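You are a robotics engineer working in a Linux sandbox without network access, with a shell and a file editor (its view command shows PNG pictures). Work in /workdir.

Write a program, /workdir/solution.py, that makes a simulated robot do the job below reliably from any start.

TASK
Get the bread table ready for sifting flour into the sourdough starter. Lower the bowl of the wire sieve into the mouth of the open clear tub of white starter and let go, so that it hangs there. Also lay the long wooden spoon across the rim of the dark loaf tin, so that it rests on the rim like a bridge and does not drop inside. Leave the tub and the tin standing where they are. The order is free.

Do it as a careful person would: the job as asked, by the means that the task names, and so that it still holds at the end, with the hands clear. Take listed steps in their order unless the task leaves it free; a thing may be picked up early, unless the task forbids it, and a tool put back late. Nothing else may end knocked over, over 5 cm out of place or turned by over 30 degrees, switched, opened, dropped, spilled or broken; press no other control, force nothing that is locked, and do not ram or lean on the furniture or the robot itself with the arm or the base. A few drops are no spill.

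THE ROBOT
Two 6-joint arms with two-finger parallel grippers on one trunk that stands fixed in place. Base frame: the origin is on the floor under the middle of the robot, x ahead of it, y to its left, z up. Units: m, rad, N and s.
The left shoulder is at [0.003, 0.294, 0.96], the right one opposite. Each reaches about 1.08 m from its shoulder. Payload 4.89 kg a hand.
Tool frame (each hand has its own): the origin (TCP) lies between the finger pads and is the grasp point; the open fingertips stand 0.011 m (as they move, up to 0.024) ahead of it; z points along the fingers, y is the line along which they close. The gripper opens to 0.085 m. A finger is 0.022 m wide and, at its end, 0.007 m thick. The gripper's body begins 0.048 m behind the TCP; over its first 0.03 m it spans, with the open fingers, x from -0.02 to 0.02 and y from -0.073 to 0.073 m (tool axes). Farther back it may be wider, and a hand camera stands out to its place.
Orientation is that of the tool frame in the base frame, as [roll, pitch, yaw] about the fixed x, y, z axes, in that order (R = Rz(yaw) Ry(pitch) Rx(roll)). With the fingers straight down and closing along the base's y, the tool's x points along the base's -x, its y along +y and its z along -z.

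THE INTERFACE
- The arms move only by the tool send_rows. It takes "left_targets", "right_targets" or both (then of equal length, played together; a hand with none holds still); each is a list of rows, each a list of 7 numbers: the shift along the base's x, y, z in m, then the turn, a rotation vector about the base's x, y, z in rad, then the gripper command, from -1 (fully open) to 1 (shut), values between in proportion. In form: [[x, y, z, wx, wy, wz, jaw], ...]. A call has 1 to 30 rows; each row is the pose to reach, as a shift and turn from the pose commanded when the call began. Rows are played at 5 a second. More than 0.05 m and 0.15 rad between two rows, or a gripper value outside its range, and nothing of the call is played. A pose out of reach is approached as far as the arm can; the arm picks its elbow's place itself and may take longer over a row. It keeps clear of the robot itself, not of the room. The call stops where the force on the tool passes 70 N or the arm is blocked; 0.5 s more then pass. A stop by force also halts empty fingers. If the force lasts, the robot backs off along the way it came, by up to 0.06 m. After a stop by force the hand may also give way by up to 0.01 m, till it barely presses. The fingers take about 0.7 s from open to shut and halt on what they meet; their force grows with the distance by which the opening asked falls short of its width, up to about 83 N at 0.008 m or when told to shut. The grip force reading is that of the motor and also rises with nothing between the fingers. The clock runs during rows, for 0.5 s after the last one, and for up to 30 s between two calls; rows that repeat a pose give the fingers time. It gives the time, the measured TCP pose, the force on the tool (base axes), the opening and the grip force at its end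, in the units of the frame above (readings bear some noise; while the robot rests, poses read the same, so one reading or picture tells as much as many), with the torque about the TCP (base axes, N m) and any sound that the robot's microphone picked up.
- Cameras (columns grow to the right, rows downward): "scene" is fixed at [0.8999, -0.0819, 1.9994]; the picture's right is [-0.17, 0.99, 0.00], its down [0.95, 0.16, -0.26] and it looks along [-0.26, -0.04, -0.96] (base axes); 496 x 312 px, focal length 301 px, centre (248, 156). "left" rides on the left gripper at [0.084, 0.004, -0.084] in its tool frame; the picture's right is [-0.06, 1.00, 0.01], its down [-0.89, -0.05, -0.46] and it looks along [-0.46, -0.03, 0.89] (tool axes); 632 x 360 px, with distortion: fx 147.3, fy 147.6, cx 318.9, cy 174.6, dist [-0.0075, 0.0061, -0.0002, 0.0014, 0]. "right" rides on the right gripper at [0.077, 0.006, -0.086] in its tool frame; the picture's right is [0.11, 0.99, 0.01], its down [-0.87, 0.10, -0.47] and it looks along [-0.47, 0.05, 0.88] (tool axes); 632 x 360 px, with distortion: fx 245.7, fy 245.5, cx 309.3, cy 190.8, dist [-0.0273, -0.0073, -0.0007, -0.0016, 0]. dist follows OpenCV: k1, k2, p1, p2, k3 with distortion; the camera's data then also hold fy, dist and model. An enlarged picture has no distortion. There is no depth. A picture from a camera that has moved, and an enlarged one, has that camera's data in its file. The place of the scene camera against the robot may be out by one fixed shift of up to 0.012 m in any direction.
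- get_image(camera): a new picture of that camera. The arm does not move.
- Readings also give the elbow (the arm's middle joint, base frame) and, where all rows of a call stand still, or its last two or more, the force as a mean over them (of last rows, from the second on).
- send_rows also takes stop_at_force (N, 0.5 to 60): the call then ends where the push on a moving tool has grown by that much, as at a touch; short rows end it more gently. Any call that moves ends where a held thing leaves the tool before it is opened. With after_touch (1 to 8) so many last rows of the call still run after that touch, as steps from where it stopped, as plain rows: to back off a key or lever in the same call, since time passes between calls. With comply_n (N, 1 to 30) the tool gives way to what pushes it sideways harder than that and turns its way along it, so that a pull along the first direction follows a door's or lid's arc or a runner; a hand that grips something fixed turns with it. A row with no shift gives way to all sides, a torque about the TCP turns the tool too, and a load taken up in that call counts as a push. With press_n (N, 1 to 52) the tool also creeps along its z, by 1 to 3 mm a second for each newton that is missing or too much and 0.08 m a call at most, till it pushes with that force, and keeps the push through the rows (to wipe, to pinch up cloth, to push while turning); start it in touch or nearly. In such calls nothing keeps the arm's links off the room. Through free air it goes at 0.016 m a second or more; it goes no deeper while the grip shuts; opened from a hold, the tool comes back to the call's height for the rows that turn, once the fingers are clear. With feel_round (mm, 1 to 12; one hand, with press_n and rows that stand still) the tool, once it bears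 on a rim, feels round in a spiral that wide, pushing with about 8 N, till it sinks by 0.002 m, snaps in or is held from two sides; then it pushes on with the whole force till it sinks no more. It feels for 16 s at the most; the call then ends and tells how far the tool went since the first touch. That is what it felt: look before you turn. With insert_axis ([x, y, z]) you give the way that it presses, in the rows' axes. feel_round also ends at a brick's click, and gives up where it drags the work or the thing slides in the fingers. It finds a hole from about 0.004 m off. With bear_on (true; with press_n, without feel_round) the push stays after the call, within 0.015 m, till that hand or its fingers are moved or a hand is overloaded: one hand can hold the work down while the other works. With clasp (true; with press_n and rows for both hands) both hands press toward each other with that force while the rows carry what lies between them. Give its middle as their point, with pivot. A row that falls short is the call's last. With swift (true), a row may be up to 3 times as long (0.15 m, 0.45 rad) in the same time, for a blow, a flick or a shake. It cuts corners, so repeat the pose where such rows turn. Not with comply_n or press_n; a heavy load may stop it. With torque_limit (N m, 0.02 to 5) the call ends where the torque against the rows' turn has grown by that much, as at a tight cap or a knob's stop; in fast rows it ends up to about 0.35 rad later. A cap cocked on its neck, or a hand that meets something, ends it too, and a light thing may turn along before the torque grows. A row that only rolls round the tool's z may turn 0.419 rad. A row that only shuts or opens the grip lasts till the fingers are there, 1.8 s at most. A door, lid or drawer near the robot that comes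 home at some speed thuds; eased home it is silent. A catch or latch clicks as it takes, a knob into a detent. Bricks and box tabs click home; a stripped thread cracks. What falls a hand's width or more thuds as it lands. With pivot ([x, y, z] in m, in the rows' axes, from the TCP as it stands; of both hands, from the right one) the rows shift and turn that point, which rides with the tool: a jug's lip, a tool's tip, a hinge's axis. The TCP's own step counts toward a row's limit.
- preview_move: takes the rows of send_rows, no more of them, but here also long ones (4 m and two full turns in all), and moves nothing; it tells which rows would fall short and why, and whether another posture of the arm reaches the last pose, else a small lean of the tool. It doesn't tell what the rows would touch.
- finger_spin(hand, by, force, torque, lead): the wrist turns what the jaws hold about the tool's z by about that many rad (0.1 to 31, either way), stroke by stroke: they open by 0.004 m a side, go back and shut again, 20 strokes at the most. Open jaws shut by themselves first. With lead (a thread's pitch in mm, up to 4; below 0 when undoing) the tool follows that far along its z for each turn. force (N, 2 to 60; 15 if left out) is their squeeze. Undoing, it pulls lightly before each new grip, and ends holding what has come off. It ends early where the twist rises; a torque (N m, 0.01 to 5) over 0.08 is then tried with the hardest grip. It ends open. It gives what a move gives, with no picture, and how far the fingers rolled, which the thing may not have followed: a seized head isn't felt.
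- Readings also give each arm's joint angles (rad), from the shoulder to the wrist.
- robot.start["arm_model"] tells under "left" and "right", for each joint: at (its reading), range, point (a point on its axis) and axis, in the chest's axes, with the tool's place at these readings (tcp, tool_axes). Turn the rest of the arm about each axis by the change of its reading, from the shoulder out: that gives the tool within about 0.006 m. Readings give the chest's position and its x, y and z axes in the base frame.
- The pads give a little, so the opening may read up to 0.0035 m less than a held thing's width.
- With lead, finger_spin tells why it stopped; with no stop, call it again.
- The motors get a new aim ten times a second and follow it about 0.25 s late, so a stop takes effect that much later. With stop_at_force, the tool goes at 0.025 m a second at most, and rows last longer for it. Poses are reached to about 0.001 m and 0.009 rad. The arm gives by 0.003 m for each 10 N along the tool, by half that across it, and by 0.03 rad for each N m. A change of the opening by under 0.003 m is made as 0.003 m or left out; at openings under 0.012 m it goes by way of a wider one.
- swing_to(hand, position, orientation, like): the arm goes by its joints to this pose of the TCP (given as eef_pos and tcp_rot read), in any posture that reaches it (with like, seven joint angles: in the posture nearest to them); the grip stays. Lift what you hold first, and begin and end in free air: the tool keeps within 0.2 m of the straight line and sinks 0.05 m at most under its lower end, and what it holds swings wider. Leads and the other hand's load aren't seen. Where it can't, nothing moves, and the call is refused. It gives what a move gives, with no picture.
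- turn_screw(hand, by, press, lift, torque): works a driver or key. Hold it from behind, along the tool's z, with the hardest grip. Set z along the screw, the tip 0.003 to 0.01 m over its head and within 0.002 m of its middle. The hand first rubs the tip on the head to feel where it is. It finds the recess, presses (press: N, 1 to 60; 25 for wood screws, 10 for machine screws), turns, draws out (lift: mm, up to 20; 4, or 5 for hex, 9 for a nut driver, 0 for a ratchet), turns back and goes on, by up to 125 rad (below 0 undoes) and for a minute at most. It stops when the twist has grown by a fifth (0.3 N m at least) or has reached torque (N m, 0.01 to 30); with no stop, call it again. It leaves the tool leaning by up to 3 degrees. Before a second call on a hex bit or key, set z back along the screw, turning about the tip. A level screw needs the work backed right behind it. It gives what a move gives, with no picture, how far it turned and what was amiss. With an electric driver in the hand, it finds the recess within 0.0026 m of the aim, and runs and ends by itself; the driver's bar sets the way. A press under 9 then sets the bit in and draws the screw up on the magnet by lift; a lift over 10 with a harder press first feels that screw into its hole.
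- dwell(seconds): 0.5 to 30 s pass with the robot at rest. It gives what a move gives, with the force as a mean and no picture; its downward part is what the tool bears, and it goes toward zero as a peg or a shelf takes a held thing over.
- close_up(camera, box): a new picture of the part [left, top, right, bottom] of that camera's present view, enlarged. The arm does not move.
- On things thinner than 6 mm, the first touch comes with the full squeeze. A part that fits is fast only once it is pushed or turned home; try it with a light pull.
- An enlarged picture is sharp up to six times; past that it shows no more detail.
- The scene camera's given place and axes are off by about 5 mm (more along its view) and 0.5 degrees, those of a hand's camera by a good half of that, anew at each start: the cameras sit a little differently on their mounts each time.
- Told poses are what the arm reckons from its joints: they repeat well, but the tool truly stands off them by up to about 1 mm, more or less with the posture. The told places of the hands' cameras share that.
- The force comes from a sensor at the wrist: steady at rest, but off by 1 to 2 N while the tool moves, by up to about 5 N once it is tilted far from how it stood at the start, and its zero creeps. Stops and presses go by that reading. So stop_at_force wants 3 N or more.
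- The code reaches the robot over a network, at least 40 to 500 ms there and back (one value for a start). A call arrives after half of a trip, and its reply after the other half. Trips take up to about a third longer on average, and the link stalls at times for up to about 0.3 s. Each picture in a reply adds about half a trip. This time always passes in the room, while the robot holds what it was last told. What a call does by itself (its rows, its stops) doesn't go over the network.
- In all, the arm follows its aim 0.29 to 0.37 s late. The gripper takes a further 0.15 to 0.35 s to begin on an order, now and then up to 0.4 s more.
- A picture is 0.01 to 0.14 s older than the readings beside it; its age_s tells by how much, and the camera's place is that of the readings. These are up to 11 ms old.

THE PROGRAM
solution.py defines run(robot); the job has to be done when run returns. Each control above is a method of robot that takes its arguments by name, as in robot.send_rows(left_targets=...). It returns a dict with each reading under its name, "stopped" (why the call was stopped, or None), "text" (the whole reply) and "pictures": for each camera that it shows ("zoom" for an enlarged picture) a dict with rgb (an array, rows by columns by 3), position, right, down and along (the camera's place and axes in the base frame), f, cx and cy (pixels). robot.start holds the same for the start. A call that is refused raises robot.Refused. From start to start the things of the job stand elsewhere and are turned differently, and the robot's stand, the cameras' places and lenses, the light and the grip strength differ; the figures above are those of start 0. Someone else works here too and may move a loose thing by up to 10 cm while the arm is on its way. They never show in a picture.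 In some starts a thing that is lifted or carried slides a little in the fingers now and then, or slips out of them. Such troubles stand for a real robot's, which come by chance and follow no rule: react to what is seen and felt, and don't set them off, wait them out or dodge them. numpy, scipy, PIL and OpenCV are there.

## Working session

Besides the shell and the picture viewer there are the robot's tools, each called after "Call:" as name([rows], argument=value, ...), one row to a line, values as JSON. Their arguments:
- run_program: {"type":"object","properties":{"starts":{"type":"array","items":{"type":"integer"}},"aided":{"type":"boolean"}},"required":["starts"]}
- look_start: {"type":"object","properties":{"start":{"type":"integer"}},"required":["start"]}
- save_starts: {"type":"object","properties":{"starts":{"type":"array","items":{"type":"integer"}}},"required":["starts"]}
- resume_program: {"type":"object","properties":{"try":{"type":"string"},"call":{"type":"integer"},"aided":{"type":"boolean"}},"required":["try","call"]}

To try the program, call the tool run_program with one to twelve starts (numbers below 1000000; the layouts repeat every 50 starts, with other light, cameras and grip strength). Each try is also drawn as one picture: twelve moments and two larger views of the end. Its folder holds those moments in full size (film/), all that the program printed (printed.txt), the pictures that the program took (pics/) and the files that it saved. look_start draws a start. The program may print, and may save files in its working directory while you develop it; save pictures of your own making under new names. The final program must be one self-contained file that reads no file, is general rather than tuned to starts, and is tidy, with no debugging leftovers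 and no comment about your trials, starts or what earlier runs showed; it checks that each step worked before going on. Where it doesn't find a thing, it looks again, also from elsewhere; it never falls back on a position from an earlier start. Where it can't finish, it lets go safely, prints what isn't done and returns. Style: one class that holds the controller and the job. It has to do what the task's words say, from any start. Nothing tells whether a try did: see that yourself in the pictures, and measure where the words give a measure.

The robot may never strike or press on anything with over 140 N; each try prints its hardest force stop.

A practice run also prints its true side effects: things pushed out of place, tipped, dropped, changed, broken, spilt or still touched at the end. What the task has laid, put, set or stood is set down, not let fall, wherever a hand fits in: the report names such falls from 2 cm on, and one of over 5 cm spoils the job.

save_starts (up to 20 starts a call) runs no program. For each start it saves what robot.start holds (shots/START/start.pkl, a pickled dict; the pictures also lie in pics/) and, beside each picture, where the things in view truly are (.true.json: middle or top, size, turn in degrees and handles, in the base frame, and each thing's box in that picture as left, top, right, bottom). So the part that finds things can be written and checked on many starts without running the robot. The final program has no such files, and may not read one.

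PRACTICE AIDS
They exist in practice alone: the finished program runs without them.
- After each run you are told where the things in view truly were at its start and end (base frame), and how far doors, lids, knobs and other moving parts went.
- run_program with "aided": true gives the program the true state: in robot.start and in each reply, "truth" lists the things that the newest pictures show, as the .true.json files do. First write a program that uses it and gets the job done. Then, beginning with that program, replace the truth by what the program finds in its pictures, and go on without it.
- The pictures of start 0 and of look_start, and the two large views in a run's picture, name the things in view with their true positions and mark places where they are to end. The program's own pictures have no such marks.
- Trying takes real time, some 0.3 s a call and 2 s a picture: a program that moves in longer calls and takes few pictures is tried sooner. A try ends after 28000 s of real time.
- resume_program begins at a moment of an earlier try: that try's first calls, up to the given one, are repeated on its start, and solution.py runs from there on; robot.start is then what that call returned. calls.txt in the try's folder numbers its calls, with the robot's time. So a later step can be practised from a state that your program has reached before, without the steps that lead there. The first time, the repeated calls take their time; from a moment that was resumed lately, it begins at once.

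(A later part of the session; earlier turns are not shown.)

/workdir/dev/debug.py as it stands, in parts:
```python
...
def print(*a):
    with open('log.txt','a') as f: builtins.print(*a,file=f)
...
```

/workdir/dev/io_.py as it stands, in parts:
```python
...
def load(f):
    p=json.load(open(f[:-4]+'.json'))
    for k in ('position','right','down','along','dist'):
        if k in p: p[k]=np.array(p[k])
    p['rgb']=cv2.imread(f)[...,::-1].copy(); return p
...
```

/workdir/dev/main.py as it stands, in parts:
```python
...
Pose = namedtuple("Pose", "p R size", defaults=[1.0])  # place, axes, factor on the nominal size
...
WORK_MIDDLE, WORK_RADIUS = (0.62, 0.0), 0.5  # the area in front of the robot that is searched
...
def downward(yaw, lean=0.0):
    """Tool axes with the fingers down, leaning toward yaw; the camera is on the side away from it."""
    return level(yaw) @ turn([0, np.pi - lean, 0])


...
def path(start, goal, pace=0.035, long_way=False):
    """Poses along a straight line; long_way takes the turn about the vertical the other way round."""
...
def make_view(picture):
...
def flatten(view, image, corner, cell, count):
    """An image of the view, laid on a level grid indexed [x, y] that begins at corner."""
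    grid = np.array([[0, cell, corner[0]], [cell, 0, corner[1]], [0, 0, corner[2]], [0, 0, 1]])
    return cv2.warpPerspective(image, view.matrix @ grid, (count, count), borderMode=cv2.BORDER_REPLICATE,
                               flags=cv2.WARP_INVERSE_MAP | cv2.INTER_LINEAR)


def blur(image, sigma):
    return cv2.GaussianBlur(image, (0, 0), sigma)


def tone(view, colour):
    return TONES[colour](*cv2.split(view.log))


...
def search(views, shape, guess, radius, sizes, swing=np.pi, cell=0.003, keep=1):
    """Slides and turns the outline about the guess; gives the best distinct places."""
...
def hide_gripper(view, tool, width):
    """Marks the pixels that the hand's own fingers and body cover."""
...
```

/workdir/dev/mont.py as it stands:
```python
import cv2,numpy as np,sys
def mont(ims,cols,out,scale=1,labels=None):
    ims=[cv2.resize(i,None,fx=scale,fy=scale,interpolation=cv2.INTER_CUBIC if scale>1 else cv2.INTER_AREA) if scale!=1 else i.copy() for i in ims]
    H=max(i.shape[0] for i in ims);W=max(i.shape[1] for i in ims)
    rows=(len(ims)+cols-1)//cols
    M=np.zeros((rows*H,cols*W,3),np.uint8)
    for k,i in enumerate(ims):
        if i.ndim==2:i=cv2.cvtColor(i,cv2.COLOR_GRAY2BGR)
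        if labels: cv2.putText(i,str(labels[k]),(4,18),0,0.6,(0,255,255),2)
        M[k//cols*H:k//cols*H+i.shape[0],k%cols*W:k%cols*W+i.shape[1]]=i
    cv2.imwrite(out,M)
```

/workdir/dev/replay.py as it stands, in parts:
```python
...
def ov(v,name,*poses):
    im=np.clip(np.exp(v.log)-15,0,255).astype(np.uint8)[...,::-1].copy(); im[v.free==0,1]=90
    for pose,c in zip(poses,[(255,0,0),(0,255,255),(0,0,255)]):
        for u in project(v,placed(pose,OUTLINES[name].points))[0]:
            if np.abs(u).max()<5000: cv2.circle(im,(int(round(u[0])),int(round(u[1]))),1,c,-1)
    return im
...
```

```bash
cd /workdir && for s in 97 99; do echo "=== $s"; cut -c1-200 runs/026_start$s/log.txt | head -48; done
```

```text
=== 97
[11] survey table 0.685 err -134 sieve 140 tub 122 spoon 152 tin 135 (5s)
[15] measure right tub share 0.33 p [ 0.711 -0.192  0.881] rpy [ 0  0 -1] size 0.94 ERR [   7    3 -121] 3% (1s)
[26] measure right tub share 0.36 p [ 0.701 -0.199  0.907] rpy [ 0  0 -4] size 0.86 ERR [ -3  -4 -95] -6% (1s)
[31] measure right tub share 0.34 p [1.062 0.011 0.777] rpy [  0   0 -94] size 1.11 ERR [ 358  206 -225] 21% (1s)
[38] measure right tub share 0.38 p [ 0.705 -0.197  0.912] rpy [  0   0 176] size 0.78 ERR [  1  -2 -90] -14% (1s)
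[42] measure right tub share 0.36 p [ 0.617 -0.371  0.885] rpy [ 0  0 91] size 0.92 ERR [ -87 -176 -117] 1% (1s)
[50] measure right tub share 0.39 p [0.367 0.056 0.873] rpy [ 0  0 -3] size 0.84 ERR [-337  251 -129] -8% (1s)
[54] measure right tub share 0.39 p [0.425 0.33  0.907] rpy [  0   0 176] size 0.85 ERR [-279  525  -95] -6% (1s)
The tub is nowhere to be seen.
[61] measure left tin share 0.28 p [ 0.968 -0.116  0.752] rpy [ 0  0 -2] size 0.87 ERR [  17    7 -132] -7% (1s)
[76] measure left tin share 0.28 p [ 0.947 -0.114  0.754] rpy [ 0  0 -2] size 0.85 ERR [  -4    9 -130] -9% (1s)
[82] measure left tin share 0.34 p [ 1.033 -0.128  0.753] rpy [ 0  0 -4] size 0.86 ERR [  82   -5 -131] -8% (1s)
[91] measure left tin share 0.33 p [ 1.074 -0.243  0.757] rpy [  0   0 -94] size 0.90 ERR [ 123 -120 -127] -3% (1s)
[97] measure left tin share 0.00 p [ 0.536 -0.04   0.754] rpy [  0   0 -95] size 0.89 ERR [-415   83 -130] -4% (0s)
[107] measure left tin share 0.42 p [ 1.006 -0.164  0.806] rpy [ 0  0 -4] size 0.88 ERR [ 55 -41 -78] -5% (1s)
[113] measure left tin share 0.13 p [ 1.088 -0.041  0.774] rpy [ 0  0 -5] size 0.81 ERR [ 137   82 -110] -13% (1s)
The tin is nowhere to be seen.
[120] measure right tub share 0.33 p [ 0.715 -0.193  0.882] rpy [ 0  0 -5] size 0.94 ERR [   7    4 -120] 4% (1s)
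[131] measure right tub share 0.31 p [ 0.701 -0.201  0.908] rpy [ 0  0 -5] size 0.86 ERR [ -7  -4 -94] -5% (1s)
[135] measure right tub share 0.36 p [ 0.948 -0.313  0.867] rpy [ 0  0 -3] size 1.03 ERR [ 240 -116 -135] 13% (1s)
[141] measure right tub share 0.35 p [ 0.711 -0.201  0.9  ] rpy [ 0  0 -6] size 0.81 ERR [   3   -4 -102] -11% (1s)
[145] measure right tub share 0.34 p [ 0.618 -0.371  0.884] rpy [ 0  0 91] size 0.92 ERR [ -90 -174 -118] 1% (1s)
[153] measure right tub share 0.39 p [0.379 0.05  0.877] rpy [ 0  0 -5] size 0.87 ERR [-329  247 -125] -5% (1s)
[157] measure right tub share 0.32 p [ 0.658 -0.002  0.913] rpy [  0   0 176] size 1.00 ERR [-50 195 -89] 9% (1s)
The tub is nowhere to be seen.
[164] measure left tin share 0.30 p [ 1.032 -0.121  0.748] rpy [ 0  0 -4] size 0.88 ERR [  81    2 -136] -5% (1s)
[184] measure left tin share 0.31 p [ 1.022 -0.128  0.755] rpy [ 0  0 -3] size 0.87 ERR [  71   -5 -129] -7% (1s)
[190] stopped stopped in row 2 (left hand): the force on the tool passed its limit at 70 N (the readings are from after the stop); the commanded pose is now the measured one
[190] travel_fail stopped in row 2 (left hand): the force on the tool passed its limit at 70 N (the readings are from after the stop); the commanded pose is now the measured one left [ 0.48  1.13  0. 
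[190] view_fail stopped in row 2 (left hand): the force on the tool passed its limit at 70 N (the readings are from after the stop); the commanded pose is now the measured one (0s)
[196] measure left tin share 0.00 p [ 0.536 -0.04   0.754] rpy [  0   0 -95] size 0.89 ERR [-415   83 -130] -4% (0s)
[206] measure left tin share 0.33 p [ 1.038 -0.151  0.759] rpy [ 0  0 -4] size 1.04 ERR [  87  -28 -125] 12% (1s)
[212] measure left tin share 0.15 p [ 1.093 -0.027  0.795] rpy [0 0 1] size 0.82 ERR [142  96 -89] -12% (1s)
The tin is nowhere to be seen.
NOT done: the sieve hanging in the starter tub.
NOT done: the spoon lying across the loaf tin.
END calls 215 clock 332.8 cpu 33
=== 99
[11] survey table 0.830 err -7 sieve 14 tub 14 spoon 19 tin 17 (5s)
[15] measure right tub share 0.97 p [ 0.536 -0.237  1.013] rpy [ 0  0 74] size 0.93 ERR [  5  -1 -11] -0% (0s)
[19] measure right sieve share 0.68 p [0.671 0.039 0.903] rpy [  5   2 -92] size 0.94 ERR [  6   1 -13] 1% (9s)
[19] plan right along[0.14] side[0] lean[0] seat[0.    3.142] (0s)
[22] grip 0.054 -> 0.054 0.1 (0s)
[23] glance right sieve share 0.75 p [0.663 0.033 0.904] rpy [  6   2 -94] size 0.94 ERR [ -2  -4 -12] 1% (0s)
[24] grip 0.054 -> 0.0543 0.3 (0s)
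[30] measure right sieve share 0.69 p [0.67  0.039 0.904] rpy [  5   1 -92] size 0.94 ERR [  6   2 -13] 0% (12s)
[30] plan right along[0.14] side[0] lean[0] seat[0.    3.142] (0s)
[33] grip 0.054 -> 0.054 0.1 (0s)
[34] glance right sieve share 0.74 p [0.664 0.033 0.905] rpy [  6   1 -94] size 0.94 ERR [ -1  -5 -12] 0% (0s)
[35] grip 0.054 -> 0.054 0.1 (0s)
[41] measure right sieve share 0.68 p [0.67  0.038 0.904] rpy [  6   1 -92] size 0.94 ERR [  6   1 -12] 0% (11s)
[41] plan right along[0.14] side[0] lean[0] seat[0.    3.142] (0s)
[44] grip 0.054 -> 0.0543 0.5 (0s)
[45] glance right sieve share 0.72 p [0.663 0.033 0.905] rpy [  7   1 -95] size 0.94 ERR [ -2  -4 -11] 0% (0s)
[46] grip 0.054 -> 0.054 0.1 (0s)
[52] measure right sieve share 0.69 p [0.67  0.038 0.904] rpy [  5   1 -92] size 0.93 ERR [  5   1 -12] 0% (12s)
[52] plan right along[0.14] side[0] lean[0] seat[0.    3.142] (0s)
[55] grip 0.054 -> 0.054 0.0 (0s)
[56] glance right sieve share 0.76 p [0.663 0.032 0.905] rpy [  7   2 -94] size 0.93 ERR [ -2  -5 -11] 0% (0s)
[58] feel False short -1 F [0.5, 0.3, -0.2] (0s)
[59] glance right sieve share 0.85 p [0.663 0.03  0.906] rpy [  6   5 -87] size 0.93 ERR [ -1  -7 -11] 0% (0s)
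[60] grip 0 -> 0.0101 91.5 (0s)
[61] grip 0.054 -> 0.054 0.0 (0s)
Setback: the fingers missed the sieve's handle
[67] measure right sieve share 0.66 p [0.67  0.038 0.904] rpy [  6   2 -90] size 0.94 ERR [  5   1 -13] 0% (11s)
[67] plan right along[0.14] side[0] lean[0] seat[0.    1.571] (0s)
[70] grip 0.054 -> 0.054 0.1 (0s)
[71] glance right sieve share 0.78 p [0.663 0.033 0.905] rpy [  7   2 -97] size 0.94 ERR [ -2  -4 -11] 0% (0s)
[73] feel False short 0 F [0.4, -0.2, -0.6] (0s)
[74] glance right sieve share 0.76 p [0.662 0.03  0.905] rpy [  7   5 -92] size 0.94 ERR [ -3  -7 -12] 0% (0s)
[75] grip 0 -> 0.0097 91.9 (0s)
[76] grip 0.054 -> 0.054 0.3 (0s)
Setback: the fingers missed the sieve's handle
[82] measure right sieve share 0.65 p [0.67  0.038 0.903] rpy [  6   2 -95] size 0.94 ERR [  6   1 -13] 1% (11s)
[82] plan right along[0.14] side[0] lean[0.2] seat[0.    3.142] (1s)
[85] grip 0.054 -> 0.054 0.0 (0s)
[86] glance right sieve share 0.68 p [0.667 0.027 0.902] rpy [  3   6 -94] size 0.94 ERR [  3 -10 -14] 1% (0s)
[88] feel False short -0 F [0.8, 0.1, 0.4] (0s)
[89] glance right sieve share 0.88 p [0.663 0.029 0.905] rpy [   5    4 -103] size 0.94 ERR [ -1  -8 -11] 1% (0s)
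[90] grip 0.054 -> 0.054 0.1 (0s)
[96] measure right sieve share 0.68 p [0.67  0.038 0.903] rpy [  6   3 -95] size 0.94 ERR [  5   1 -13] 1% (12s)
[102] measure left tin share 1.00 p [ 0.759 -0.13   0.905] rpy [  0   0 173] size 0.99 ERR [-2 -3  0] 1% (0s)
[109] measure left spoon share 0.99 p [0.665 0.238 0.843] rpy [ 0  0 -1] size 0.98 ERR [ 0  2 -1] 0% (0s)
[109] plan left along[0.02] side[0] lean[-0.2] seat[ 0.    -1.571] (2s)
[113] grip 0.043 -> 0.0431 0.1 (0s)
[114] glance left spoon share 1.00 p [0.664 0.238 0.842] rpy [ 0 -1 -1] size 0.98 ERR [-1  2 -2] 0% (0s)
```

```bash
cd /workdir && for s in 47 147 49 149; do echo "=== $s"; cut -c1-200 runs/026_start$s/log.txt | grep -v "grip\|Setback" | uniq | head -44; done
```

```text
=== 47
[11] survey table 0.820 err 1 sieve 6 tub 18 spoon 5 tin 7 (5s)
[15] measure right tub share 0.98 p [ 0.71  -0.195  1.003] rpy [ 0  0 -4] size 0.91 ERR [6 0 1] 0% (0s)
[19] measure right sieve share 0.99 p [0.857 0.037 0.895] rpy [ -2   6 176] size 0.92 ERR [ 7  1 -2] 0% (0s)
[19] plan right along[0.118] side[0] lean[0] seat[0.    3.142] (0s)
[23] glance right sieve share 0.99 p [0.845 0.037 0.894] rpy [ -1   8 176] size 0.92 ERR [-5  1 -3] 0% (0s)
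[25] feel False short 0 F [1.1, 0.0, 0.3] (0s)
[26] glance right sieve share 1.00 p [0.846 0.038 0.895] rpy [ -1   8 176] size 0.92 ERR [-5  2 -2] 0% (0s)
[29] glance right sieve share 0.97 p [0.845 0.038 0.974] rpy [  0   8 175] size 0.92 ERR [-5  2 -1] 0% (0s)
[29] route right 87 [6, 8, 1] top 0.270
[33] glance right sieve share 1.00 p [ 0.71  -0.197  1.153] rpy [  0   0 175] size 0.92 ERR [ 0  0 16] 0% (0s)
[34] glance right tub share 0.83 p [ 0.699 -0.194  1.001] rpy [ 0  0 -4] size 0.91 ERR [-5  1 -1] 0% (0s)
[37] feel True short 27 F [1.8, -0.7, 1.0] (0s)
[44] measure right sieve share 0.94 p [ 0.709 -0.194  1.003] rpy [ -1  -1 177] size 0.91 ERR [9 0 8] -1% (0s)
[51] measure left tin share 1.00 p [ 0.95  -0.12   0.887] rpy [ 0  0 -4] size 0.93 ERR [-1  3  3] 0% (0s)
[59] measure left spoon share 1.00 p [0.812 0.212 0.827] rpy [0 0 1] size 0.93 ERR [-1 -3  2] 0% (0s)
[59] plan right along[-0.01] side[0] lean[0.6] seat[0.    1.351] (31s)
[66] glance right spoon share 1.00 p [0.816 0.213 0.821] rpy [ 0 -3  1] size 0.93 ERR [ 3 -2 -4] 0% (0s)
[68] feel True short 19 F [4.5, 2.1, 2.2] (0s)
[70] glance right spoon share 0.80 p [0.823 0.215 0.817] rpy [ 0 -5  1] size 0.93 ERR [10  0 -8] 0% (0s)
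[80] measure left spoon share 0.99 p [0.812 0.212 0.827] rpy [0 0 1] size 0.94 ERR [-1 -3  2] 0% (0s)
[80] plan right along[-0.01] side[0] lean[0.6] seat[0.    1.351] (31s)
[87] glance right spoon share 1.00 p [0.816 0.213 0.822] rpy [ 0 -3  1] size 0.94 ERR [ 3 -2 -3] 0% (0s)
[89] feel True short 19 F [3.9, 1.7, 1.9] (0s)
[91] glance right spoon share 0.81 p [0.821 0.214 0.817] rpy [ 0 -5  1] size 0.94 ERR [ 8 -1 -8] 0% (0s)
[94] glance right spoon share 0.93 p [0.821 0.213 0.894] rpy [0 9 2] size 0.94 ERR [  8   0 -11] 0% (0s)
[94] route right 45 [4, 11, 2] top 0.155
[98] glance right spoon share 0.79 p [ 0.952 -0.122  0.955] rpy [ 0 14 74] size 0.94 ERR [  2   5 -12] 0% (0s)
[99] glance right tin share 0.90 p [ 0.954 -0.12   0.888] rpy [ 0  0 -4] size 0.93 ERR [3 3 4] 0% (0s)
[101] feel True short 18 F [5.5, -0.1, -3.9] (0s)
[111] measure left spoon share 0.95 p [ 0.949 -0.127  0.894] rpy [ 0  0 72] size 0.93 ERR [-2  2  5] 0% (0s)
[115] glance scene sieve share 0.99 p [ 0.705 -0.196  1.005] rpy [  0   0 177] size 0.91 ERR [ 5 -2 10] -1% (0s)
[116] glance scene spoon share 0.94 p [ 0.948 -0.132  0.892] rpy [ 0 -1 73] size 0.93 ERR [-3 -3  3] 0% (0s)
Done: the sieve hanging in the starter tub.
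Done: the spoon lying across the loaf tin.
END calls 116 clock 270.3 cpu 71
=== 147
[11] survey table 0.820 err 1 sieve 9 tub 23 spoon 9 tin 9 (5s)
[15] measure right tub share 0.97 p [ 0.708 -0.195  1.005] rpy [ 0  0 -3] size 0.91 ERR [4 0 3] 0% (0s)
[19] measure right sieve share 1.00 p [0.855 0.037 0.897] rpy [ -1   6 176] size 0.92 ERR [4 1 1] 0% (0s)
[19] plan right along[0.118] side[0] lean[0] seat[0.    4.712] (0s)
[23] glance right sieve share 0.99 p [0.846 0.038 0.897] rpy [ -1   7 176] size 0.92 ERR [-4  2  0] 0% (0s)
[25] feel False short -0 F [-0.9, -0.9, -0.2] (0s)
[26] glance right sieve share 0.98 p [0.845 0.039 0.897] rpy [ -1   7 176] size 0.92 ERR [-5  3  0] 0% (0s)
[29] glance right sieve share 0.98 p [0.846 0.041 0.977] rpy [  1   8 177] size 0.92 ERR [-5  4  1] 0% (0s)
[29] route right 87 [5, 38] top 0.246
[33] glance right sieve share 1.00 p [ 0.707 -0.194  1.158] rpy [  0   1 -93] size 0.92 ERR [-3  0 15] 0% (0s)
[34] glance right tub share 0.90 p [ 0.702 -0.199  1.004] rpy [ 0  0 -3] size 0.91 ERR [-2 -4  2] 0% (0s)
[37] feel True short 27 F [-0.6, -0.5, -0.7] (0s)
[44] measure right sieve share 0.95 p [ 0.707 -0.196  1.008] rpy [ -3   0 -93] size 0.92 ERR [ 3  2 13] 0% (0s)
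[51] measure left tin share 1.00 p [ 0.949 -0.13   0.875] rpy [ 0  0 -4] size 0.93 ERR [-2 -7 -9] 0% (0s)
[58] measure left spoon share 0.97 p [0.818 0.215 0.816] rpy [0 0 2] size 0.93 ERR [ 5  0 -9] -0% (0s)
[58] plan right along[-0.01] side[0] lean[0.6] seat[0.    1.351] (35s)
[65] glance right spoon share 1.00 p [0.816 0.213 0.818] rpy [ 0 -5  2] size 0.93 ERR [ 3 -2 -7] -0% (0s)
[67] feel True short 22 F [0.4, -1.5, 1.6] (0s)
[69] glance right spoon share 0.76 p [0.819 0.214 0.819] rpy [ 0 -5  2] size 0.93 ERR [ 6 -1 -6] -0% (0s)
[79] measure left spoon share 0.98 p [0.817 0.215 0.817] rpy [0 0 2] size 0.93 ERR [ 4  0 -8] -0% (0s)
[79] plan right along[-0.01] side[0] lean[0.6] seat[0.    1.351] (34s)
[86] glance right spoon share 1.00 p [0.816 0.213 0.818] rpy [ 0 -5  2] size 0.93 ERR [ 3 -2 -7] -0% (0s)
[88] feel True short 22 F [0.5, -1.5, 0.9] (0s)
[90] glance right spoon share 0.70 p [0.815 0.213 0.819] rpy [ 0 -5  2] size 0.93 ERR [ 2 -2 -6] -0% (0s)
[100] measure left spoon share 0.98 p [0.818 0.215 0.816] rpy [0 0 2] size 0.93 ERR [ 5  0 -9] 0% (0s)
[100] plan right along[-0.01] side[0] lean[0.6] seat[0.    1.351] (33s)
[107] glance right spoon share 1.00 p [0.816 0.213 0.818] rpy [ 0 -5  2] size 0.93 ERR [ 3 -2 -7] 0% (0s)
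[109] feel True short 22 F [-0.3, -1.6, 1.9] (0s)
[111] glance right spoon share 0.71 p [0.814 0.214 0.818] rpy [ 0 -5  2] size 0.93 ERR [ 1 -1 -7] 0% (0s)
[121] measure left spoon share 0.97 p [0.818 0.215 0.816] rpy [0 0 2] size 0.93 ERR [ 5  0 -9] 0% (0s)
[121] plan right along[-0.01] side[0] lean[0.6] seat[0.    1.351] (32s)
[128] glance right spoon share 0.97 p [0.817 0.213 0.818] rpy [ 0 -5  2] size 0.93 ERR [ 4 -2 -7] 0% (0s)
[130] feel True short 22 F [0.2, -1.3, 2.1] (0s)
[132] glance right spoon share 0.71 p [0.814 0.213 0.818] rpy [ 0 -5  2] size 0.93 ERR [ 1 -2 -7] 0% (0s)
[135] glance right spoon share 0.96 p [0.814 0.21  0.897] rpy [0 9 1] size 0.93 ERR [ 1 -2 -8] 0% (0s)
[135] route right 45 [5, 11, 4] top 0.210
[139] glance right spoon share 0.92 p [ 0.953 -0.13   0.946] rpy [ 0 14 72] size 0.93 ERR [ 3  0 -8] 0% (0s)
[140] glance right tin share 0.90 p [ 0.953 -0.123  0.889] rpy [ 0  0 -4] size 0.93 ERR [2 0 5] 0% (0s)
[142] feel True short 22 F [1.5, 1.8, 2.1] (0s)
[152] measure left spoon share 0.91 p [ 0.95  -0.126  0.882] rpy [ 0  2 74] size 0.93 ERR [-2 -7 -7] -1% (0s)
[156] glance scene sieve share 0.98 p [ 0.695 -0.195  1.005] rpy [  0   0 -94] size 0.92 ERR [-9  4 10] 0% (0s)
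[157] glance scene spoon share 0.82 p [ 0.946 -0.122  0.882] rpy [ 0  5 73] size 0.93 ERR [-6 -3 -7] -1% (0s)
Done: the sieve hanging in the starter tub.
Done: the spoon lying across the loaf tin.
=== 49
[11] survey table 0.840 err 3 sieve 15 tub 18 spoon 12 tin 14 (5s)
[15] measure right tub share 0.97 p [ 0.533 -0.236  1.021] rpy [ 0  0 73] size 0.94 ERR [ 2  0 -3] 0% (0s)
[19] measure right sieve share 0.94 p [0.668 0.038 0.91 ] rpy [  -1    6 -178] size 0.94 ERR [ 4  1 -6] 1% (0s)
[19] plan right along[0.118] side[0] lean[0] seat[0.    1.571] (0s)
[23] glance right sieve share 0.97 p [0.664 0.039 0.912] rpy [   0    7 -178] size 0.94 ERR [-1  2 -4] 1% (0s)
[25] feel False short 1 F [0.1, 0.0, 0.9] (0s)
[26] glance right sieve share 0.97 p [0.662 0.039 0.913] rpy [  -1    8 -178] size 0.94 ERR [-3  2 -4] 1% (0s)
[29] glance right sieve share 0.99 p [0.662 0.04  0.992] rpy [   0    8 -179] size 0.94 ERR [-3  2 -2] 1% (0s)
[29] route right 87 [6, 8, 1] top 0.270
[33] glance right sieve share 1.00 p [ 0.535 -0.234  1.172] rpy [  2   0 163] size 0.94 ERR [ 3  3 15] 1% (0s)
[34] glance right tub share 0.93 p [ 0.53  -0.235  1.022] rpy [ 0  0 74] size 0.94 ERR [-1  1 -2] 0% (0s)
[37] feel True short 26 F [-0.2, 0.0, -1.1] (0s)
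[44] measure right sieve share 0.91 p [ 0.531 -0.238  1.024] rpy [ -3  -1 163] size 0.92 ERR [ 4 -1  8] -1% (0s)
[50] measure left tin share 1.00 p [ 0.778 -0.113  0.907] rpy [   0    0 -178] size 0.98 ERR [-5  0  2] 0% (0s)
[57] measure left spoon share 0.99 p [0.667 0.236 0.845] rpy [ 0  0 -1] size 0.98 ERR [2 0 1] 0% (0s)
[57] plan left along[0.02] side[0] lean[-0.2] seat[ 0.    -1.571] (2s)
[62] glance left spoon share 1.00 p [0.665 0.237 0.844] rpy [ 0 -1 -1] size 0.98 ERR [0 1 0] 0% (0s)
[64] feel True short 12 F [-0.8, -0.2, 0.6] (0s)
[66] glance left spoon share 1.00 p [0.667 0.237 0.84 ] rpy [ 0  0 -1] size 0.98 ERR [ 2  1 -4] 0% (0s)
[69] glance left spoon share 1.00 p [0.667 0.237 0.921] rpy [ 0  0 -1] size 0.98 ERR [ 3  0 -3] 0% (0s)
[69] route left 45 [3, 13, 1] top 0.155
[73] glance left spoon share 1.00 p [ 0.778 -0.114  0.979] rpy [ 0 15 90] size 0.98 ERR [-1  2  1] 0% (0s)
[74] glance left tin share 0.97 p [ 0.782 -0.108  0.907] rpy [   0    0 -178] size 0.98 ERR [-1  5  2] 0% (0s)
[76] feel True short 39 F [-1.3, 0.9, -0.2] (0s)
[78] travel_fail the left hand finds no free way left [0.48 1.25 0.   0.03 1.26 1.61 2.1 ] [ 0.78  -0.094  0.965] [0.3   0.42  1.215]
[78] view_fail the left hand finds no free way (2s)
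[78] travel_fail the left hand finds no free way left [0.48 1.25 0.   0.03 1.26 1.61 2.1 ] [ 0.78  -0.094  0.965] [0.3   0.42  1.215]
[78] view_fail the left hand finds no free way (2s)
[78] travel_fail the left hand finds no free way left [0.48 1.25 0.   0.03 1.26 1.61 2.1 ] [ 0.78  -0.094  0.965] [0.3   0.42  1.215]
[78] view_fail the left hand finds no free way (2s)
[78] travel_fail the left hand finds no free way left [0.48 1.25 0.   0.03 1.26 1.61 2.1 ] [ 0.78  -0.094  0.965] [0.3   0.42  1.215]
[78] view_fail the left hand finds no free way (2s)
[78] travel_fail the left hand finds no free way left [0.48 1.25 0.   0.03 1.26 1.61 2.1 ] [ 0.78  -0.094  0.965] [0.3   0.42  1.215]
[78] view_fail the left hand finds no free way (2s)
[78] travel_fail the left hand finds no free way left [0.48 1.25 0.   0.03 1.26 1.61 2.1 ] [ 0.78  -0.094  0.965] [0.3   0.42  1.215]
[78] view_fail the left hand finds no free way (2s)
[78] travel_fail the left hand finds no free way left [0.48 1.25 0.   0.03 1.26 1.61 2.1 ] [ 0.78  -0.094  0.965] [0.3   0.42  1.215]
Stopped: the left hand finds no free way
Done: the sieve hanging in the starter tub.
NOT done: the spoon lying across the loaf tin.
END calls 78 clock 118.5 cpu 21
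=== 149
[11] survey table 0.830 err -7 sieve 9 tub 7 spoon 11 tin 6 (5s)
[15] measure right tub share 0.93 p [ 0.532 -0.24   1.02 ] rpy [   0    0 -106] size 0.93 ERR [ 1 -4 -4] -0% (0s)
[19] measure right sieve share 0.99 p [0.668 0.034 0.91 ] rpy [  -1    6 -178] size 0.94 ERR [ 3 -3 -6] 1% (0s)
[19] plan right along[0.118] side[0] lean[0] seat[0.    4.712] (0s)
[23] glance right sieve share 0.32 p [0.677 0.035 0.905] rpy [   0    9 -179] size 0.94 ERR [-46  -1  40] 1% (0s)
[30] measure right sieve share 0.99 p [0.716 0.03  0.917] rpy [  -4   21 -179] size 0.94 ERR [-7 -6 53] 0% (2s)
[30] plan right along[0.118] side[0] lean[0.2] seat[0.    4.712] (2s)
[34] glance right sieve share 0.95 p [0.713 0.037 0.916] rpy [  -2   21 -179] size 0.94 ERR [-10   1  52] 0% (0s)
[36] feel False short 0 F [0.8, 0.2, 0.6] (0s)
[37] glance right sieve share 1.00 p [0.711 0.037 0.918] rpy [  -4   21 -179] size 0.94 ERR [-12   1  54] 0% (0s)
[40] glance right sieve share 1.00 p [0.712 0.037 0.998] rpy [ -5  21 180] size 0.94 ERR [-11   0  51] 0% (0s)
[40] route right 87 [6, 9, 1] top 0.270
[44] glance right sieve share 1.00 p [ 0.533 -0.244  1.171] rpy [ -2   0 162] size 0.94 ERR [ 2 -2 14] 0% (0s)
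[45] glance right tub share 0.91 p [ 0.53  -0.234  1.021] rpy [   0    0 -106] size 0.93 ERR [-1  2 -3] -0% (0s)
[48] feel True short 39 F [-0.3, -2.1, -1.9] (0s)
[55] measure right sieve share 0.97 p [ 0.532 -0.238  1.026] rpy [  0   0 164] size 0.93 ERR [ 4 -4  9] -0% (0s)
[62] measure left tin share 1.00 p [ 0.78  -0.117  0.905] rpy [   0    0 -178] size 0.98 ERR [-3 -4  0] 0% (0s)
[69] measure left spoon share 0.97 p [0.668 0.237 0.843] rpy [ 0  0 -1] size 0.98 ERR [ 3  1 -1] 0% (0s)
[69] plan left along[0.02] side[0] lean[-0.2] seat[ 0.    -1.571] (3s)
[74] glance left spoon share 1.00 p [0.666 0.238 0.842] rpy [ 0 -1 -1] size 0.98 ERR [ 1  2 -2] 0% (0s)
[76] feel True short 15 F [0.2, 0.0, 1.2] (0s)
[78] glance left spoon share 1.00 p [0.668 0.239 0.837] rpy [ 0  0 -1] size 0.98 ERR [ 3  3 -7] 0% (0s)
[81] glance left spoon share 1.00 p [0.667 0.242 0.918] rpy [ 0  0 -1] size 0.98 ERR [ 2  3 -6] 0% (0s)
[81] route left 45 [3, 13, 1] top 0.155
[85] glance left spoon share 1.00 p [ 0.777 -0.117  0.981] rpy [ 0 14 92] size 0.98 ERR [-4  2 -1] 0% (0s)
[86] glance left tin share 0.97 p [ 0.78  -0.111  0.905] rpy [   0    0 -178] size 0.98 ERR [-3  2  0] 0% (0s)
[88] travel_fail the left hand finds no free way left [0.46 1.22 0.   0.04 1.28 1.54 2.07] [ 0.781 -0.099  0.984] [0.685 0.239 0.944]
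[89] feel True short 115 F [0.1, -0.1, 1.6] (0s)
[96] measure right tin share 0.98 p [ 0.785 -0.117  0.903] rpy [   0    0 -178] size 0.98 ERR [ 2 -4 -2] 0% (1s)
[101] measure left spoon share 0.92 p [ 0.787 -0.119  0.909] rpy [ 0  0 92] size 1.00 ERR [ 5 -5 -2] 2% (1s)
[103] glance scene sieve share 0.99 p [ 0.533 -0.228  1.043] rpy [ -1   0 164] size 0.93 ERR [ 6  7 27] -0% (0s)
[104] glance scene spoon share 0.96 p [ 0.784 -0.113  0.905] rpy [ 0  0 92] size 1.00 ERR [ 2  1 -6] 2% (0s)
Done: the sieve hanging in the starter tub.
Done: the spoon lying across the loaf tin.
END calls 104 clock 183.5 cpu 17
```

View /workdir/runs/026_start97/film.png

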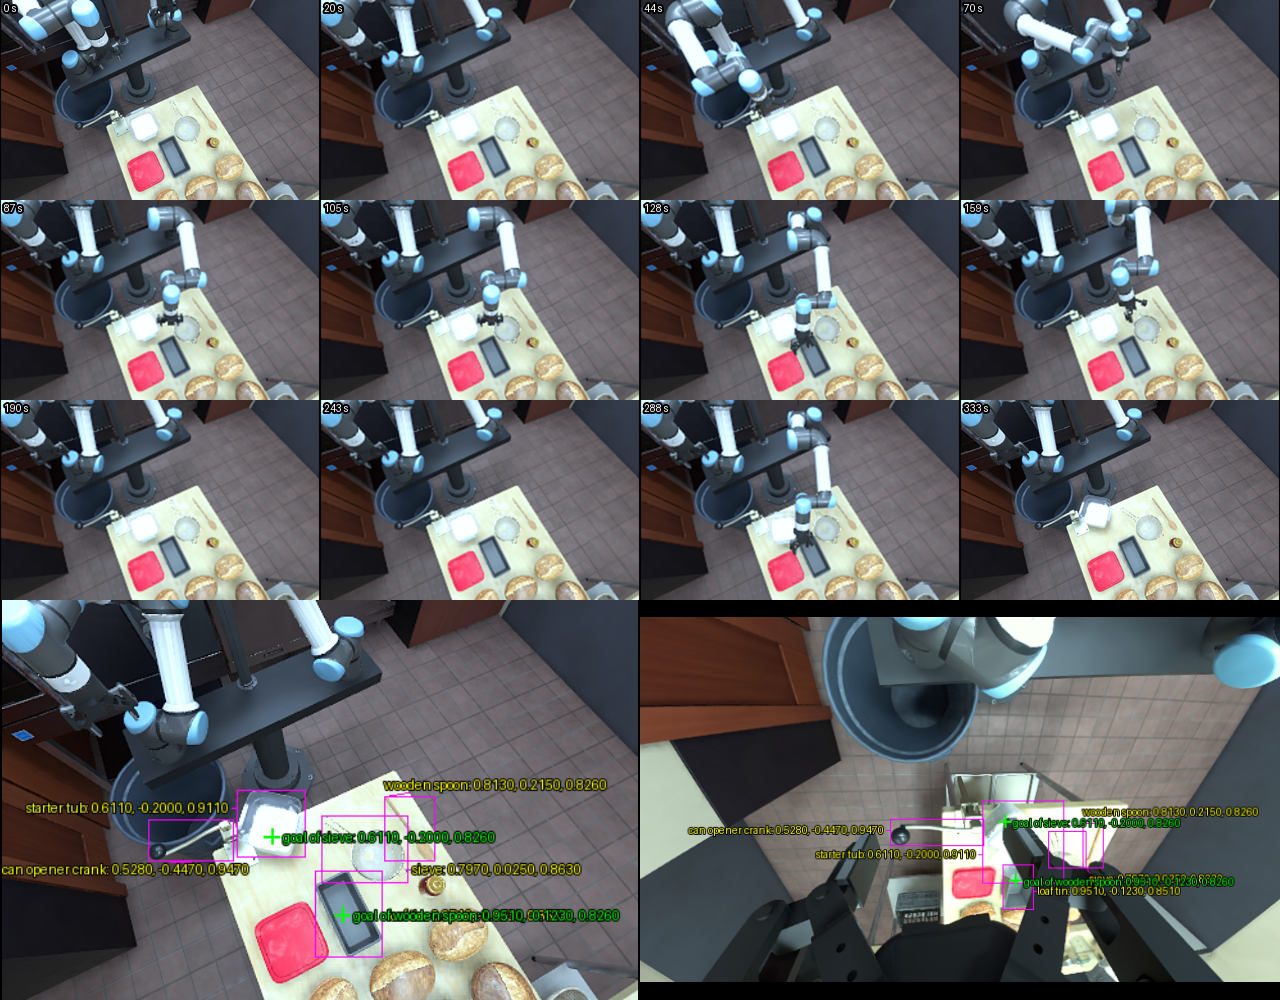

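```bash
cd /workdir && cat dev/replay.py; echo ------; cat dev/io_.py; echo ------; cat dev/ds.py | head -60; echo -----; cat dev/u4.py; echo ----; cat dev/u5.py; ls dev; ls runs | cut -d_ -f1 | uniq -c | tr '\n' ' '; ls shots | wc -l; du -sh runs; df -h /workdir | tail -1
```

```text
import sys,pickle,glob,importlib; sys.path.insert(0,'dev')
import numpy as np, cv2
import main
from main import *
from mont import mont
cv2.setNumThreads(1); np.set_printoptions(linewidth=200,suppress=True)
def lf(f):
    V,name,g,radii,T=pickle.load(open(f,'rb'))
    V=[View(*v) for v in V]; V=[v._replace(log=np.log(v.log.astype(np.float32)+15)) for v in V]
    return V,name,Pose(*g),radii,T and Pose(*T)
def ov(v,name,*poses):
    im=np.clip(np.exp(v.log)-15,0,255).astype(np.uint8)[...,::-1].copy(); im[v.free==0,1]=90
    for pose,c in zip(poses,[(255,0,0),(0,255,255),(0,0,255)]):
        for u in project(v,placed(pose,OUTLINES[name].points))[0]:
            if np.abs(u).max()<5000: cv2.circle(im,(int(round(u[0])),int(round(u[1]))),1,c,-1)
    return im
def lp(f):
    d,j=pickle.load(open(f,'rb')); b=BreadTable.__new__(BreadTable); b.__dict__.update(d)
    for k,c in (('things',Pose),('first_tools',Pose),('first_views',View)): setattr(b,k,{n:c(*p) for n,p in d[k].items()})
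    return b,JOBS[j]
def rel(a,b): return np.r_[1000*a.R.T@(b.p-a.p),np.degrees(a.R.T@turn_between(a.R,b.R))].round().astype(int)
------
import json,glob,cv2,numpy as np
def load(f):
    p=json.load(open(f[:-4]+'.json'))
    for k in ('position','right','down','along','dist'):
        if k in p: p[k]=np.array(p[k])
    p['rgb']=cv2.imread(f)[...,::-1].copy(); return p
import pickle,os
def dataset(run):
    D=pickle.load(open(run+'/data.pkl','rb')); F=[f for f in sorted(glob.glob(run+'/pics/*.png')) if '/000_' not in f]
    assert len(D)==len(F),run
    for d,f in zip(D,F): d['file']=f
    return D
def runs(): return {int(r.split('start')[1]):r for r in sorted(glob.glob('runs/*')) if os.path.exists(r+'/data.pkl')}
NAMES={'sieve':'sieve','tub':'starter tub','spoon':'wooden spoon','tin':'loaf tin'}
def true_pose(d,name):
    from vis import Pose,level,turn
    t=d['truth'][NAMES[name]]; R=level(np.radians(t['yaw'])); c=np.array(t['centre']); lo,hi=t['foot_top_z']
    if name=='sieve':
        k=t['size'][0]/.358; return Pose(np.r_[c[:2],lo+.085*k]-.064*k*R[:,0],R@turn([0,.1,0]),k)
    if name=='tub': return Pose(np.r_[c[:2],hi],R,t['size'][0]/.215)
    if name=='tin': return Pose(np.r_[c[:2],hi],R,t['size'][0]/.248)
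    k=t['size'][0]/.296; return Pose(np.r_[c[:2],c[2]-.001],R,k)
def overlay(v,shape,pose,col=(0,0,255),im=None):
    from vis import project,placed
    if im is None:
        im=np.clip(np.exp(v.log)-15,0,255).astype(np.uint8)[...,::-1].copy(); im[v.free==0,1]=90
    for u in project(v,placed(pose,shape.points))[0]:
        if np.abs(u).max()<5000: cv2.circle(im,(int(round(u[0])),int(round(u[1]))),1,col,-1)
    return im
def dview(d):
    from vis import make_view,hide_gripper,Pose
    v=make_view(load(d['file']))
    if d['cam']!='scene': hide_gripper(v,Pose(*d['pose'][d['cam']]),d['width'][d['cam']])
    return v
------
"""Dataset of two-view measurements at the start of tries: name -> [(label, views(uint8), truth)]"""
from replay import *
import io_, os
def build():
    D={n:[] for n in OUTLINES}
    for s,r in io_.runs().items():
        ds=io_.dataset(r); by={d['tag']:d for d in ds}
        for n in OUTLINES:
            if n+'0' in by and n+'1' in by:
                V=[]
                for d in (by[n+'0'],by[n+'1']):
                    v=make_view(io_.load(d['file'])); hide_gripper(v,Pose(*d['pose'][d['cam']][:2]),d['width'][d['cam']]); V.append(v)
                D[n].append((f'o{s}',V,Pose(*io_.true_pose(d,n))))
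    for r in sorted(glob.glob('runs/01[1-9]*')+glob.glob('runs/0[2-9]*')):
        got=set()
        for f in sorted(glob.glob(r+'/find*.pkl')):
            V,n,g,radii,T=lf(f)
            if len(V)==2 and n not in got and T is not None and distance(g,T)<.05:
                got.add(n); D[n].append((r[5:].replace('_start',':'),V,T))
    D={n:[(l,[tuple(v._replace(log=np.round(np.exp(v.log)-15).astype(np.uint8))) for v in V],tuple(T)) for l,V,T in L] for n,L in D.items()}
    pickle.dump(D,open('dev/ds.pkl','wb')); print({n:len(L) for n,L in D.items()})
def get(n,gain=1):
    return [(l,[View(*v)._replace(log=np.log(np.minimum(v[3].astype(np.float32)*np.float32(gain),255)+15)) for v in V],Pose(*T)) for l,V,T in pickle.load(open('dev/ds.pkl','rb'))[n]]
if __name__=='__main__': build()
-----
from ds import *
def spoil(v,gain,sig,noise,rng):
    im=np.exp(v.log)-15
    if sig: im=blur(im,sig)
    im=np.clip(im*np.float32(gain)+rng.normal(0,noise,im.shape),0,255).astype(np.float32)
    return v._replace(log=np.log(im+15))
if __name__=='__main__':
 for n in sys.argv[1:]:
  L=get(n)
  for gain,sig,noise in ((1,0,0),(1.15,0,0),(.7,0,2),((1.12,1,.9),0,0),((.9,1,1.12),0,0),(1,.8,4)):
    rng=np.random.default_rng(0); S=[];E=[]
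    for l,V,T in L:
        V=[spoil(v,gain,sig,noise,rng) for v in V]
        g=Pose(T.p+rng.normal(0,.01,3),level(yaw_of(T)+rng.normal(0,.04)),T.size*rng.uniform(.95,1.05))
        m=find(V,n,g,(.04,.12)); S.append((round(float(m.share),2),l)); E.append(rel(T,m.pose)[:3])
    E=np.array(E)
    print(n,gain,sig,noise,'med',np.median([s for s,_ in S]),sorted(S)[:4],'maxerr',np.abs(E).max(0),flush=True)
----
from ds import *
import io_
from u4 import spoil
TR={n:{l:T for l,V,T in get(n)} for n in OUTLINES}
old=io_.runs()
def tiles(l):
    r=old[int(l[1:])] if l[0]=='o' else 'runs/'+l.replace(':','_start')
    P=[io_.load(f) for f in sorted(glob.glob(r+'/pics/*zoom.png'))[:8]]
    return [make_view(p) for p in P if p['position'][2]>1.7][:6]
for n in sys.argv[1:]:
  for gain in (1,1.2):
    R=[]
    for l,T in TR[n].items():
        V=[spoil(v,gain,0,0,np.random) for v in tiles(l)]
        if len(V)<6: continue
        b=BreadTable.__new__(BreadTable); t=TR['tub'][l]; table=t.p[2]-.2*t.size
        m=search(V,OUTLINES[n],Pose(np.r_[WORK_MIDDLE,table+HEIGHTS[n][0]],np.eye(3)),WORK_RADIUS,(0.89,0.95,1.02,1.1),cell=.004,keep=2)
        R.append((round(float(m[0].share/m[1].share),2),l,round(float(m[0].share),2),int(1000*distance(m[0].pose,T))))
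    print(n,gain,len(R),sorted(R)[:6],'maxerr',max(r[3] for r in R),flush=True)
aided.py
base.py
collect.py
debug.py
ds.pkl
ds.py
e1.py
e2.py
e3.py
e4.py
e5.py
e6.py
e7.py
e8.py
ed.py
exp.py
fail1_1.pkl
final_v1.py
io_.py
log.py
m1.png
m2.png
main.py
main_016.py
mont.py
o.jpg
o1.txt
o2.txt
rect.py
replay.py
slip.py
stats.py
t1.py
t2.py
t3.py
t4.py
t5.py
t6.py
t7.pkl
t7.py
t8.py
tri.py
u1.py
u10.py
u11.py
u12.py
u13.py
u2.py
u3.py
u4.py
u5.py
u6.py
u7.py
u8.py
u9.py
vis.py
      1 003       1 004       1 005       1 006      12 007       2 008      12 009      12 010       2 011      12 012      12 013      12 016      12 017      10 018      12 019      12 020       1 021      12 022      12 023      12 024      10 025       6 026 80
7.4G	runs
/dev/vda        252G  9.4G   72G  12% /
```

```bash
cd /workdir && export OMP_NUM_THREADS=1 && cat runs/026_start97/pics/005_left.json | head -c 900; echo; cat > dev/sv.py <<'E'
"""survey views of logged tries"""
from replay import *
import io_, re, os
def hand_view(f,tool):
    v=make_view(io_.load(f)); hide_gripper(v,tool,.085); return v
def tool_from(f):
    p=io_.load(f); off=np.array([.084,.004,-.084]) if 'left' in f else np.array([.077,.006,-.086]); R=downward(0)
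    return Pose(p['position']-R@off,R)
def survey(r):
    P=sorted(glob.glob(r+'/pics/*.png')); 
    sc=[f for f in P if 'scene' in f][1]; H=[f for f in P if 'left' in f or 'right' in f][:4]
    m=re.search(r'survey table ([\d.]+) err (-?\d+)',open(r+'/log.txt').read())
    return make_view(io_.load(sc)),[hand_view(f,tool_from(f)) for f in H],float(m[1])-int(m[2])/1000
def runs(): return [r for r in sorted(glob.glob('runs/01[2-9]*')+glob.glob('runs/0[2-9]*')) if os.path.exists(r+'/log.txt') and 'err' in open(r+'/log.txt').readline()]
ZS=np.arange(.65,1.05,.005)
def curves(views):
    tones=[blur(tone(v,"table"),.8) for v in views]; out=[]
    for z in ZS:
        grid=([WORK_MIDDLE[0]-.55,WORK_MIDDLE[1]-.55,z],.005,220)
        maps=[(np.array(np.gradient(blur(flatten(v,im,*grid),1.5))),flatten(v,v.free,*grid)) for v,im in zip(views,tones)]
        o=[]
        for (a,sa),(b,sb) in combinations(maps,2):
            a,b=a*(sa&sb),b*(sa&sb); o.append((a*b).sum()/(np.linalg.norm(a)*np.linalg.norm(b)+1e-9))
        out.append(o)
    return np.array(out)
def margin(c,T):
    near=np.abs(ZS-T)<.02; far=np.abs(ZS-T)>.04
    return round(float((c[near].max()-np.median(c))/(c[far].max()-np.median(c))),2),int(round(1000*(ZS[c.argmax()]-T)))
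if __name__=='__main__':
    R=[]
    for r in runs():
        s,H,T=survey(r); c=curves([s]+H); R.append((*margin(c.sum(1),T),r[5:]))
        if r.endswith('026_start97'):
            print(np.c_[ZS,c,c.sum(1)][::2].round(2)[:24])
            grid=([WORK_MIDDLE[0]-.55,WORK_MIDDLE[1]-.55,T],.004,275)
            cv2.imwrite('dev/o.jpg',np.hstack([flatten(v,ov(v,'tin'),*grid) for v in [s]+H]))
    print(sorted(R)[:15],len(R),np.median([x[0] for x in R]))
E
time python dev/sv.py
```

```text
[[ 0.65 -0.    0.04  0.02  0.13  0.06  0.24  0.25  0.    0.04  0.14  0.91]
 [ 0.66 -0.03  0.05  0.03  0.15  0.12  0.26  0.25  0.04  0.06  0.1   1.03]
 [ 0.67 -0.06  0.06  0.03  0.17  0.17  0.29  0.29  0.11  0.09  0.1   1.25]
 [ 0.68 -0.07  0.08  0.02  0.18  0.19  0.31  0.34  0.17  0.11  0.13  1.47]
 [ 0.69 -0.07  0.1   0.    0.18  0.18  0.32  0.34  0.16  0.14  0.14  1.5 ]
 [ 0.7  -0.06  0.11 -0.01  0.18  0.15  0.32  0.29  0.1   0.15  0.1   1.34]
 [ 0.71 -0.04  0.11 -0.01  0.18  0.11  0.3   0.23  0.05  0.16  0.04  1.14]
 [ 0.72 -0.01  0.11  0.    0.18  0.07  0.27  0.2   0.04  0.17  0.03  1.05]
 [ 0.73  0.03  0.1   0.02  0.18  0.06  0.25  0.18  0.03  0.17  0.04  1.05]
 [ 0.74  0.07  0.08  0.03  0.16  0.06  0.24  0.17  0.03  0.18  0.03  1.05]
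 [ 0.75  0.1   0.07  0.04  0.14  0.07  0.24  0.16  0.03  0.2   0.02  1.06]
 [ 0.76  0.13  0.05  0.05  0.11  0.08  0.26  0.13  0.03  0.22  0.03  1.08]
 [ 0.77  0.15  0.04  0.08  0.09  0.08  0.29  0.1   0.03  0.24  0.04  1.14]
 [ 0.78  0.16  0.03  0.13  0.09  0.09  0.32  0.06  0.03  0.27  0.04  1.22]
 [ 0.79  0.16  0.01  0.16  0.08  0.1   0.36  0.05  0.03  0.3   0.06  1.31]
 [ 0.8   0.14  0.01  0.17  0.05  0.11  0.39  0.05  0.05  0.33  0.09  1.4 ]
 [ 0.81  0.12  0.03  0.18  0.06  0.13  0.41  0.03  0.08  0.35  0.13  1.51]
 [ 0.82  0.11  0.05  0.2   0.09  0.14  0.42  0.01  0.07  0.35  0.1   1.53]
 [ 0.83  0.11  0.05  0.23  0.08  0.14  0.42 -0.02  0.05  0.33  0.04  1.43]
 [ 0.84  0.12  0.03  0.23  0.01  0.15  0.41 -0.05  0.03  0.29  0.01  1.23]
 [ 0.85  0.12  0.01  0.2  -0.03  0.15  0.38 -0.07  0.02  0.24 -0.02  1.  ]
 [ 0.86  0.12  0.01  0.14 -0.04  0.15  0.35 -0.06  0.03  0.19 -0.02  0.86]
 [ 0.87  0.12  0.01  0.09 -0.04  0.15  0.33 -0.05  0.06  0.14 -0.02  0.79]
 [ 0.88  0.11  0.02  0.04 -0.05  0.14  0.31 -0.03  0.09  0.11 -0.02  0.72]]
[(1.02, 1, '026_start97'), (1.2, 26, '013_start70'), (1.24, 26, '012_start53'), (1.3, -3, '012_start54'), (1.35, -11, '013_start62'), (1.43, -17, '016_start78'), (1.45, -4, '013_start63'), (1.55, -2, '020_start139'), (1.57, -16, '013_start69'), (1.57, -2, '013_start68'), (1.59, -8, '017_start104'), (1.62, -6, '013_start66'), (1.71, -15, '024_start186'), (1.72, -14, '013_start67'), (1.75, -6, '022_start162')] 125 2.61cat: runs/026_start97/pics/005_left.json: No such file or directory

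real	1m9.277s
user	1m6.941s
sys	0m0.466s
```

View /workdir/dev/o.jpg

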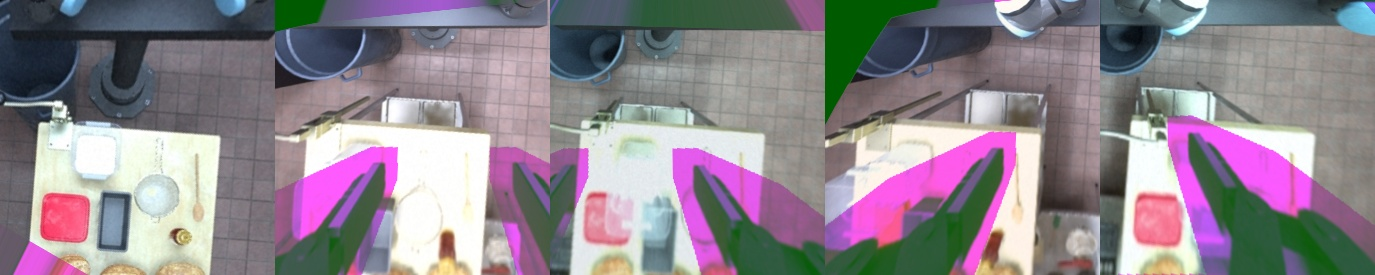

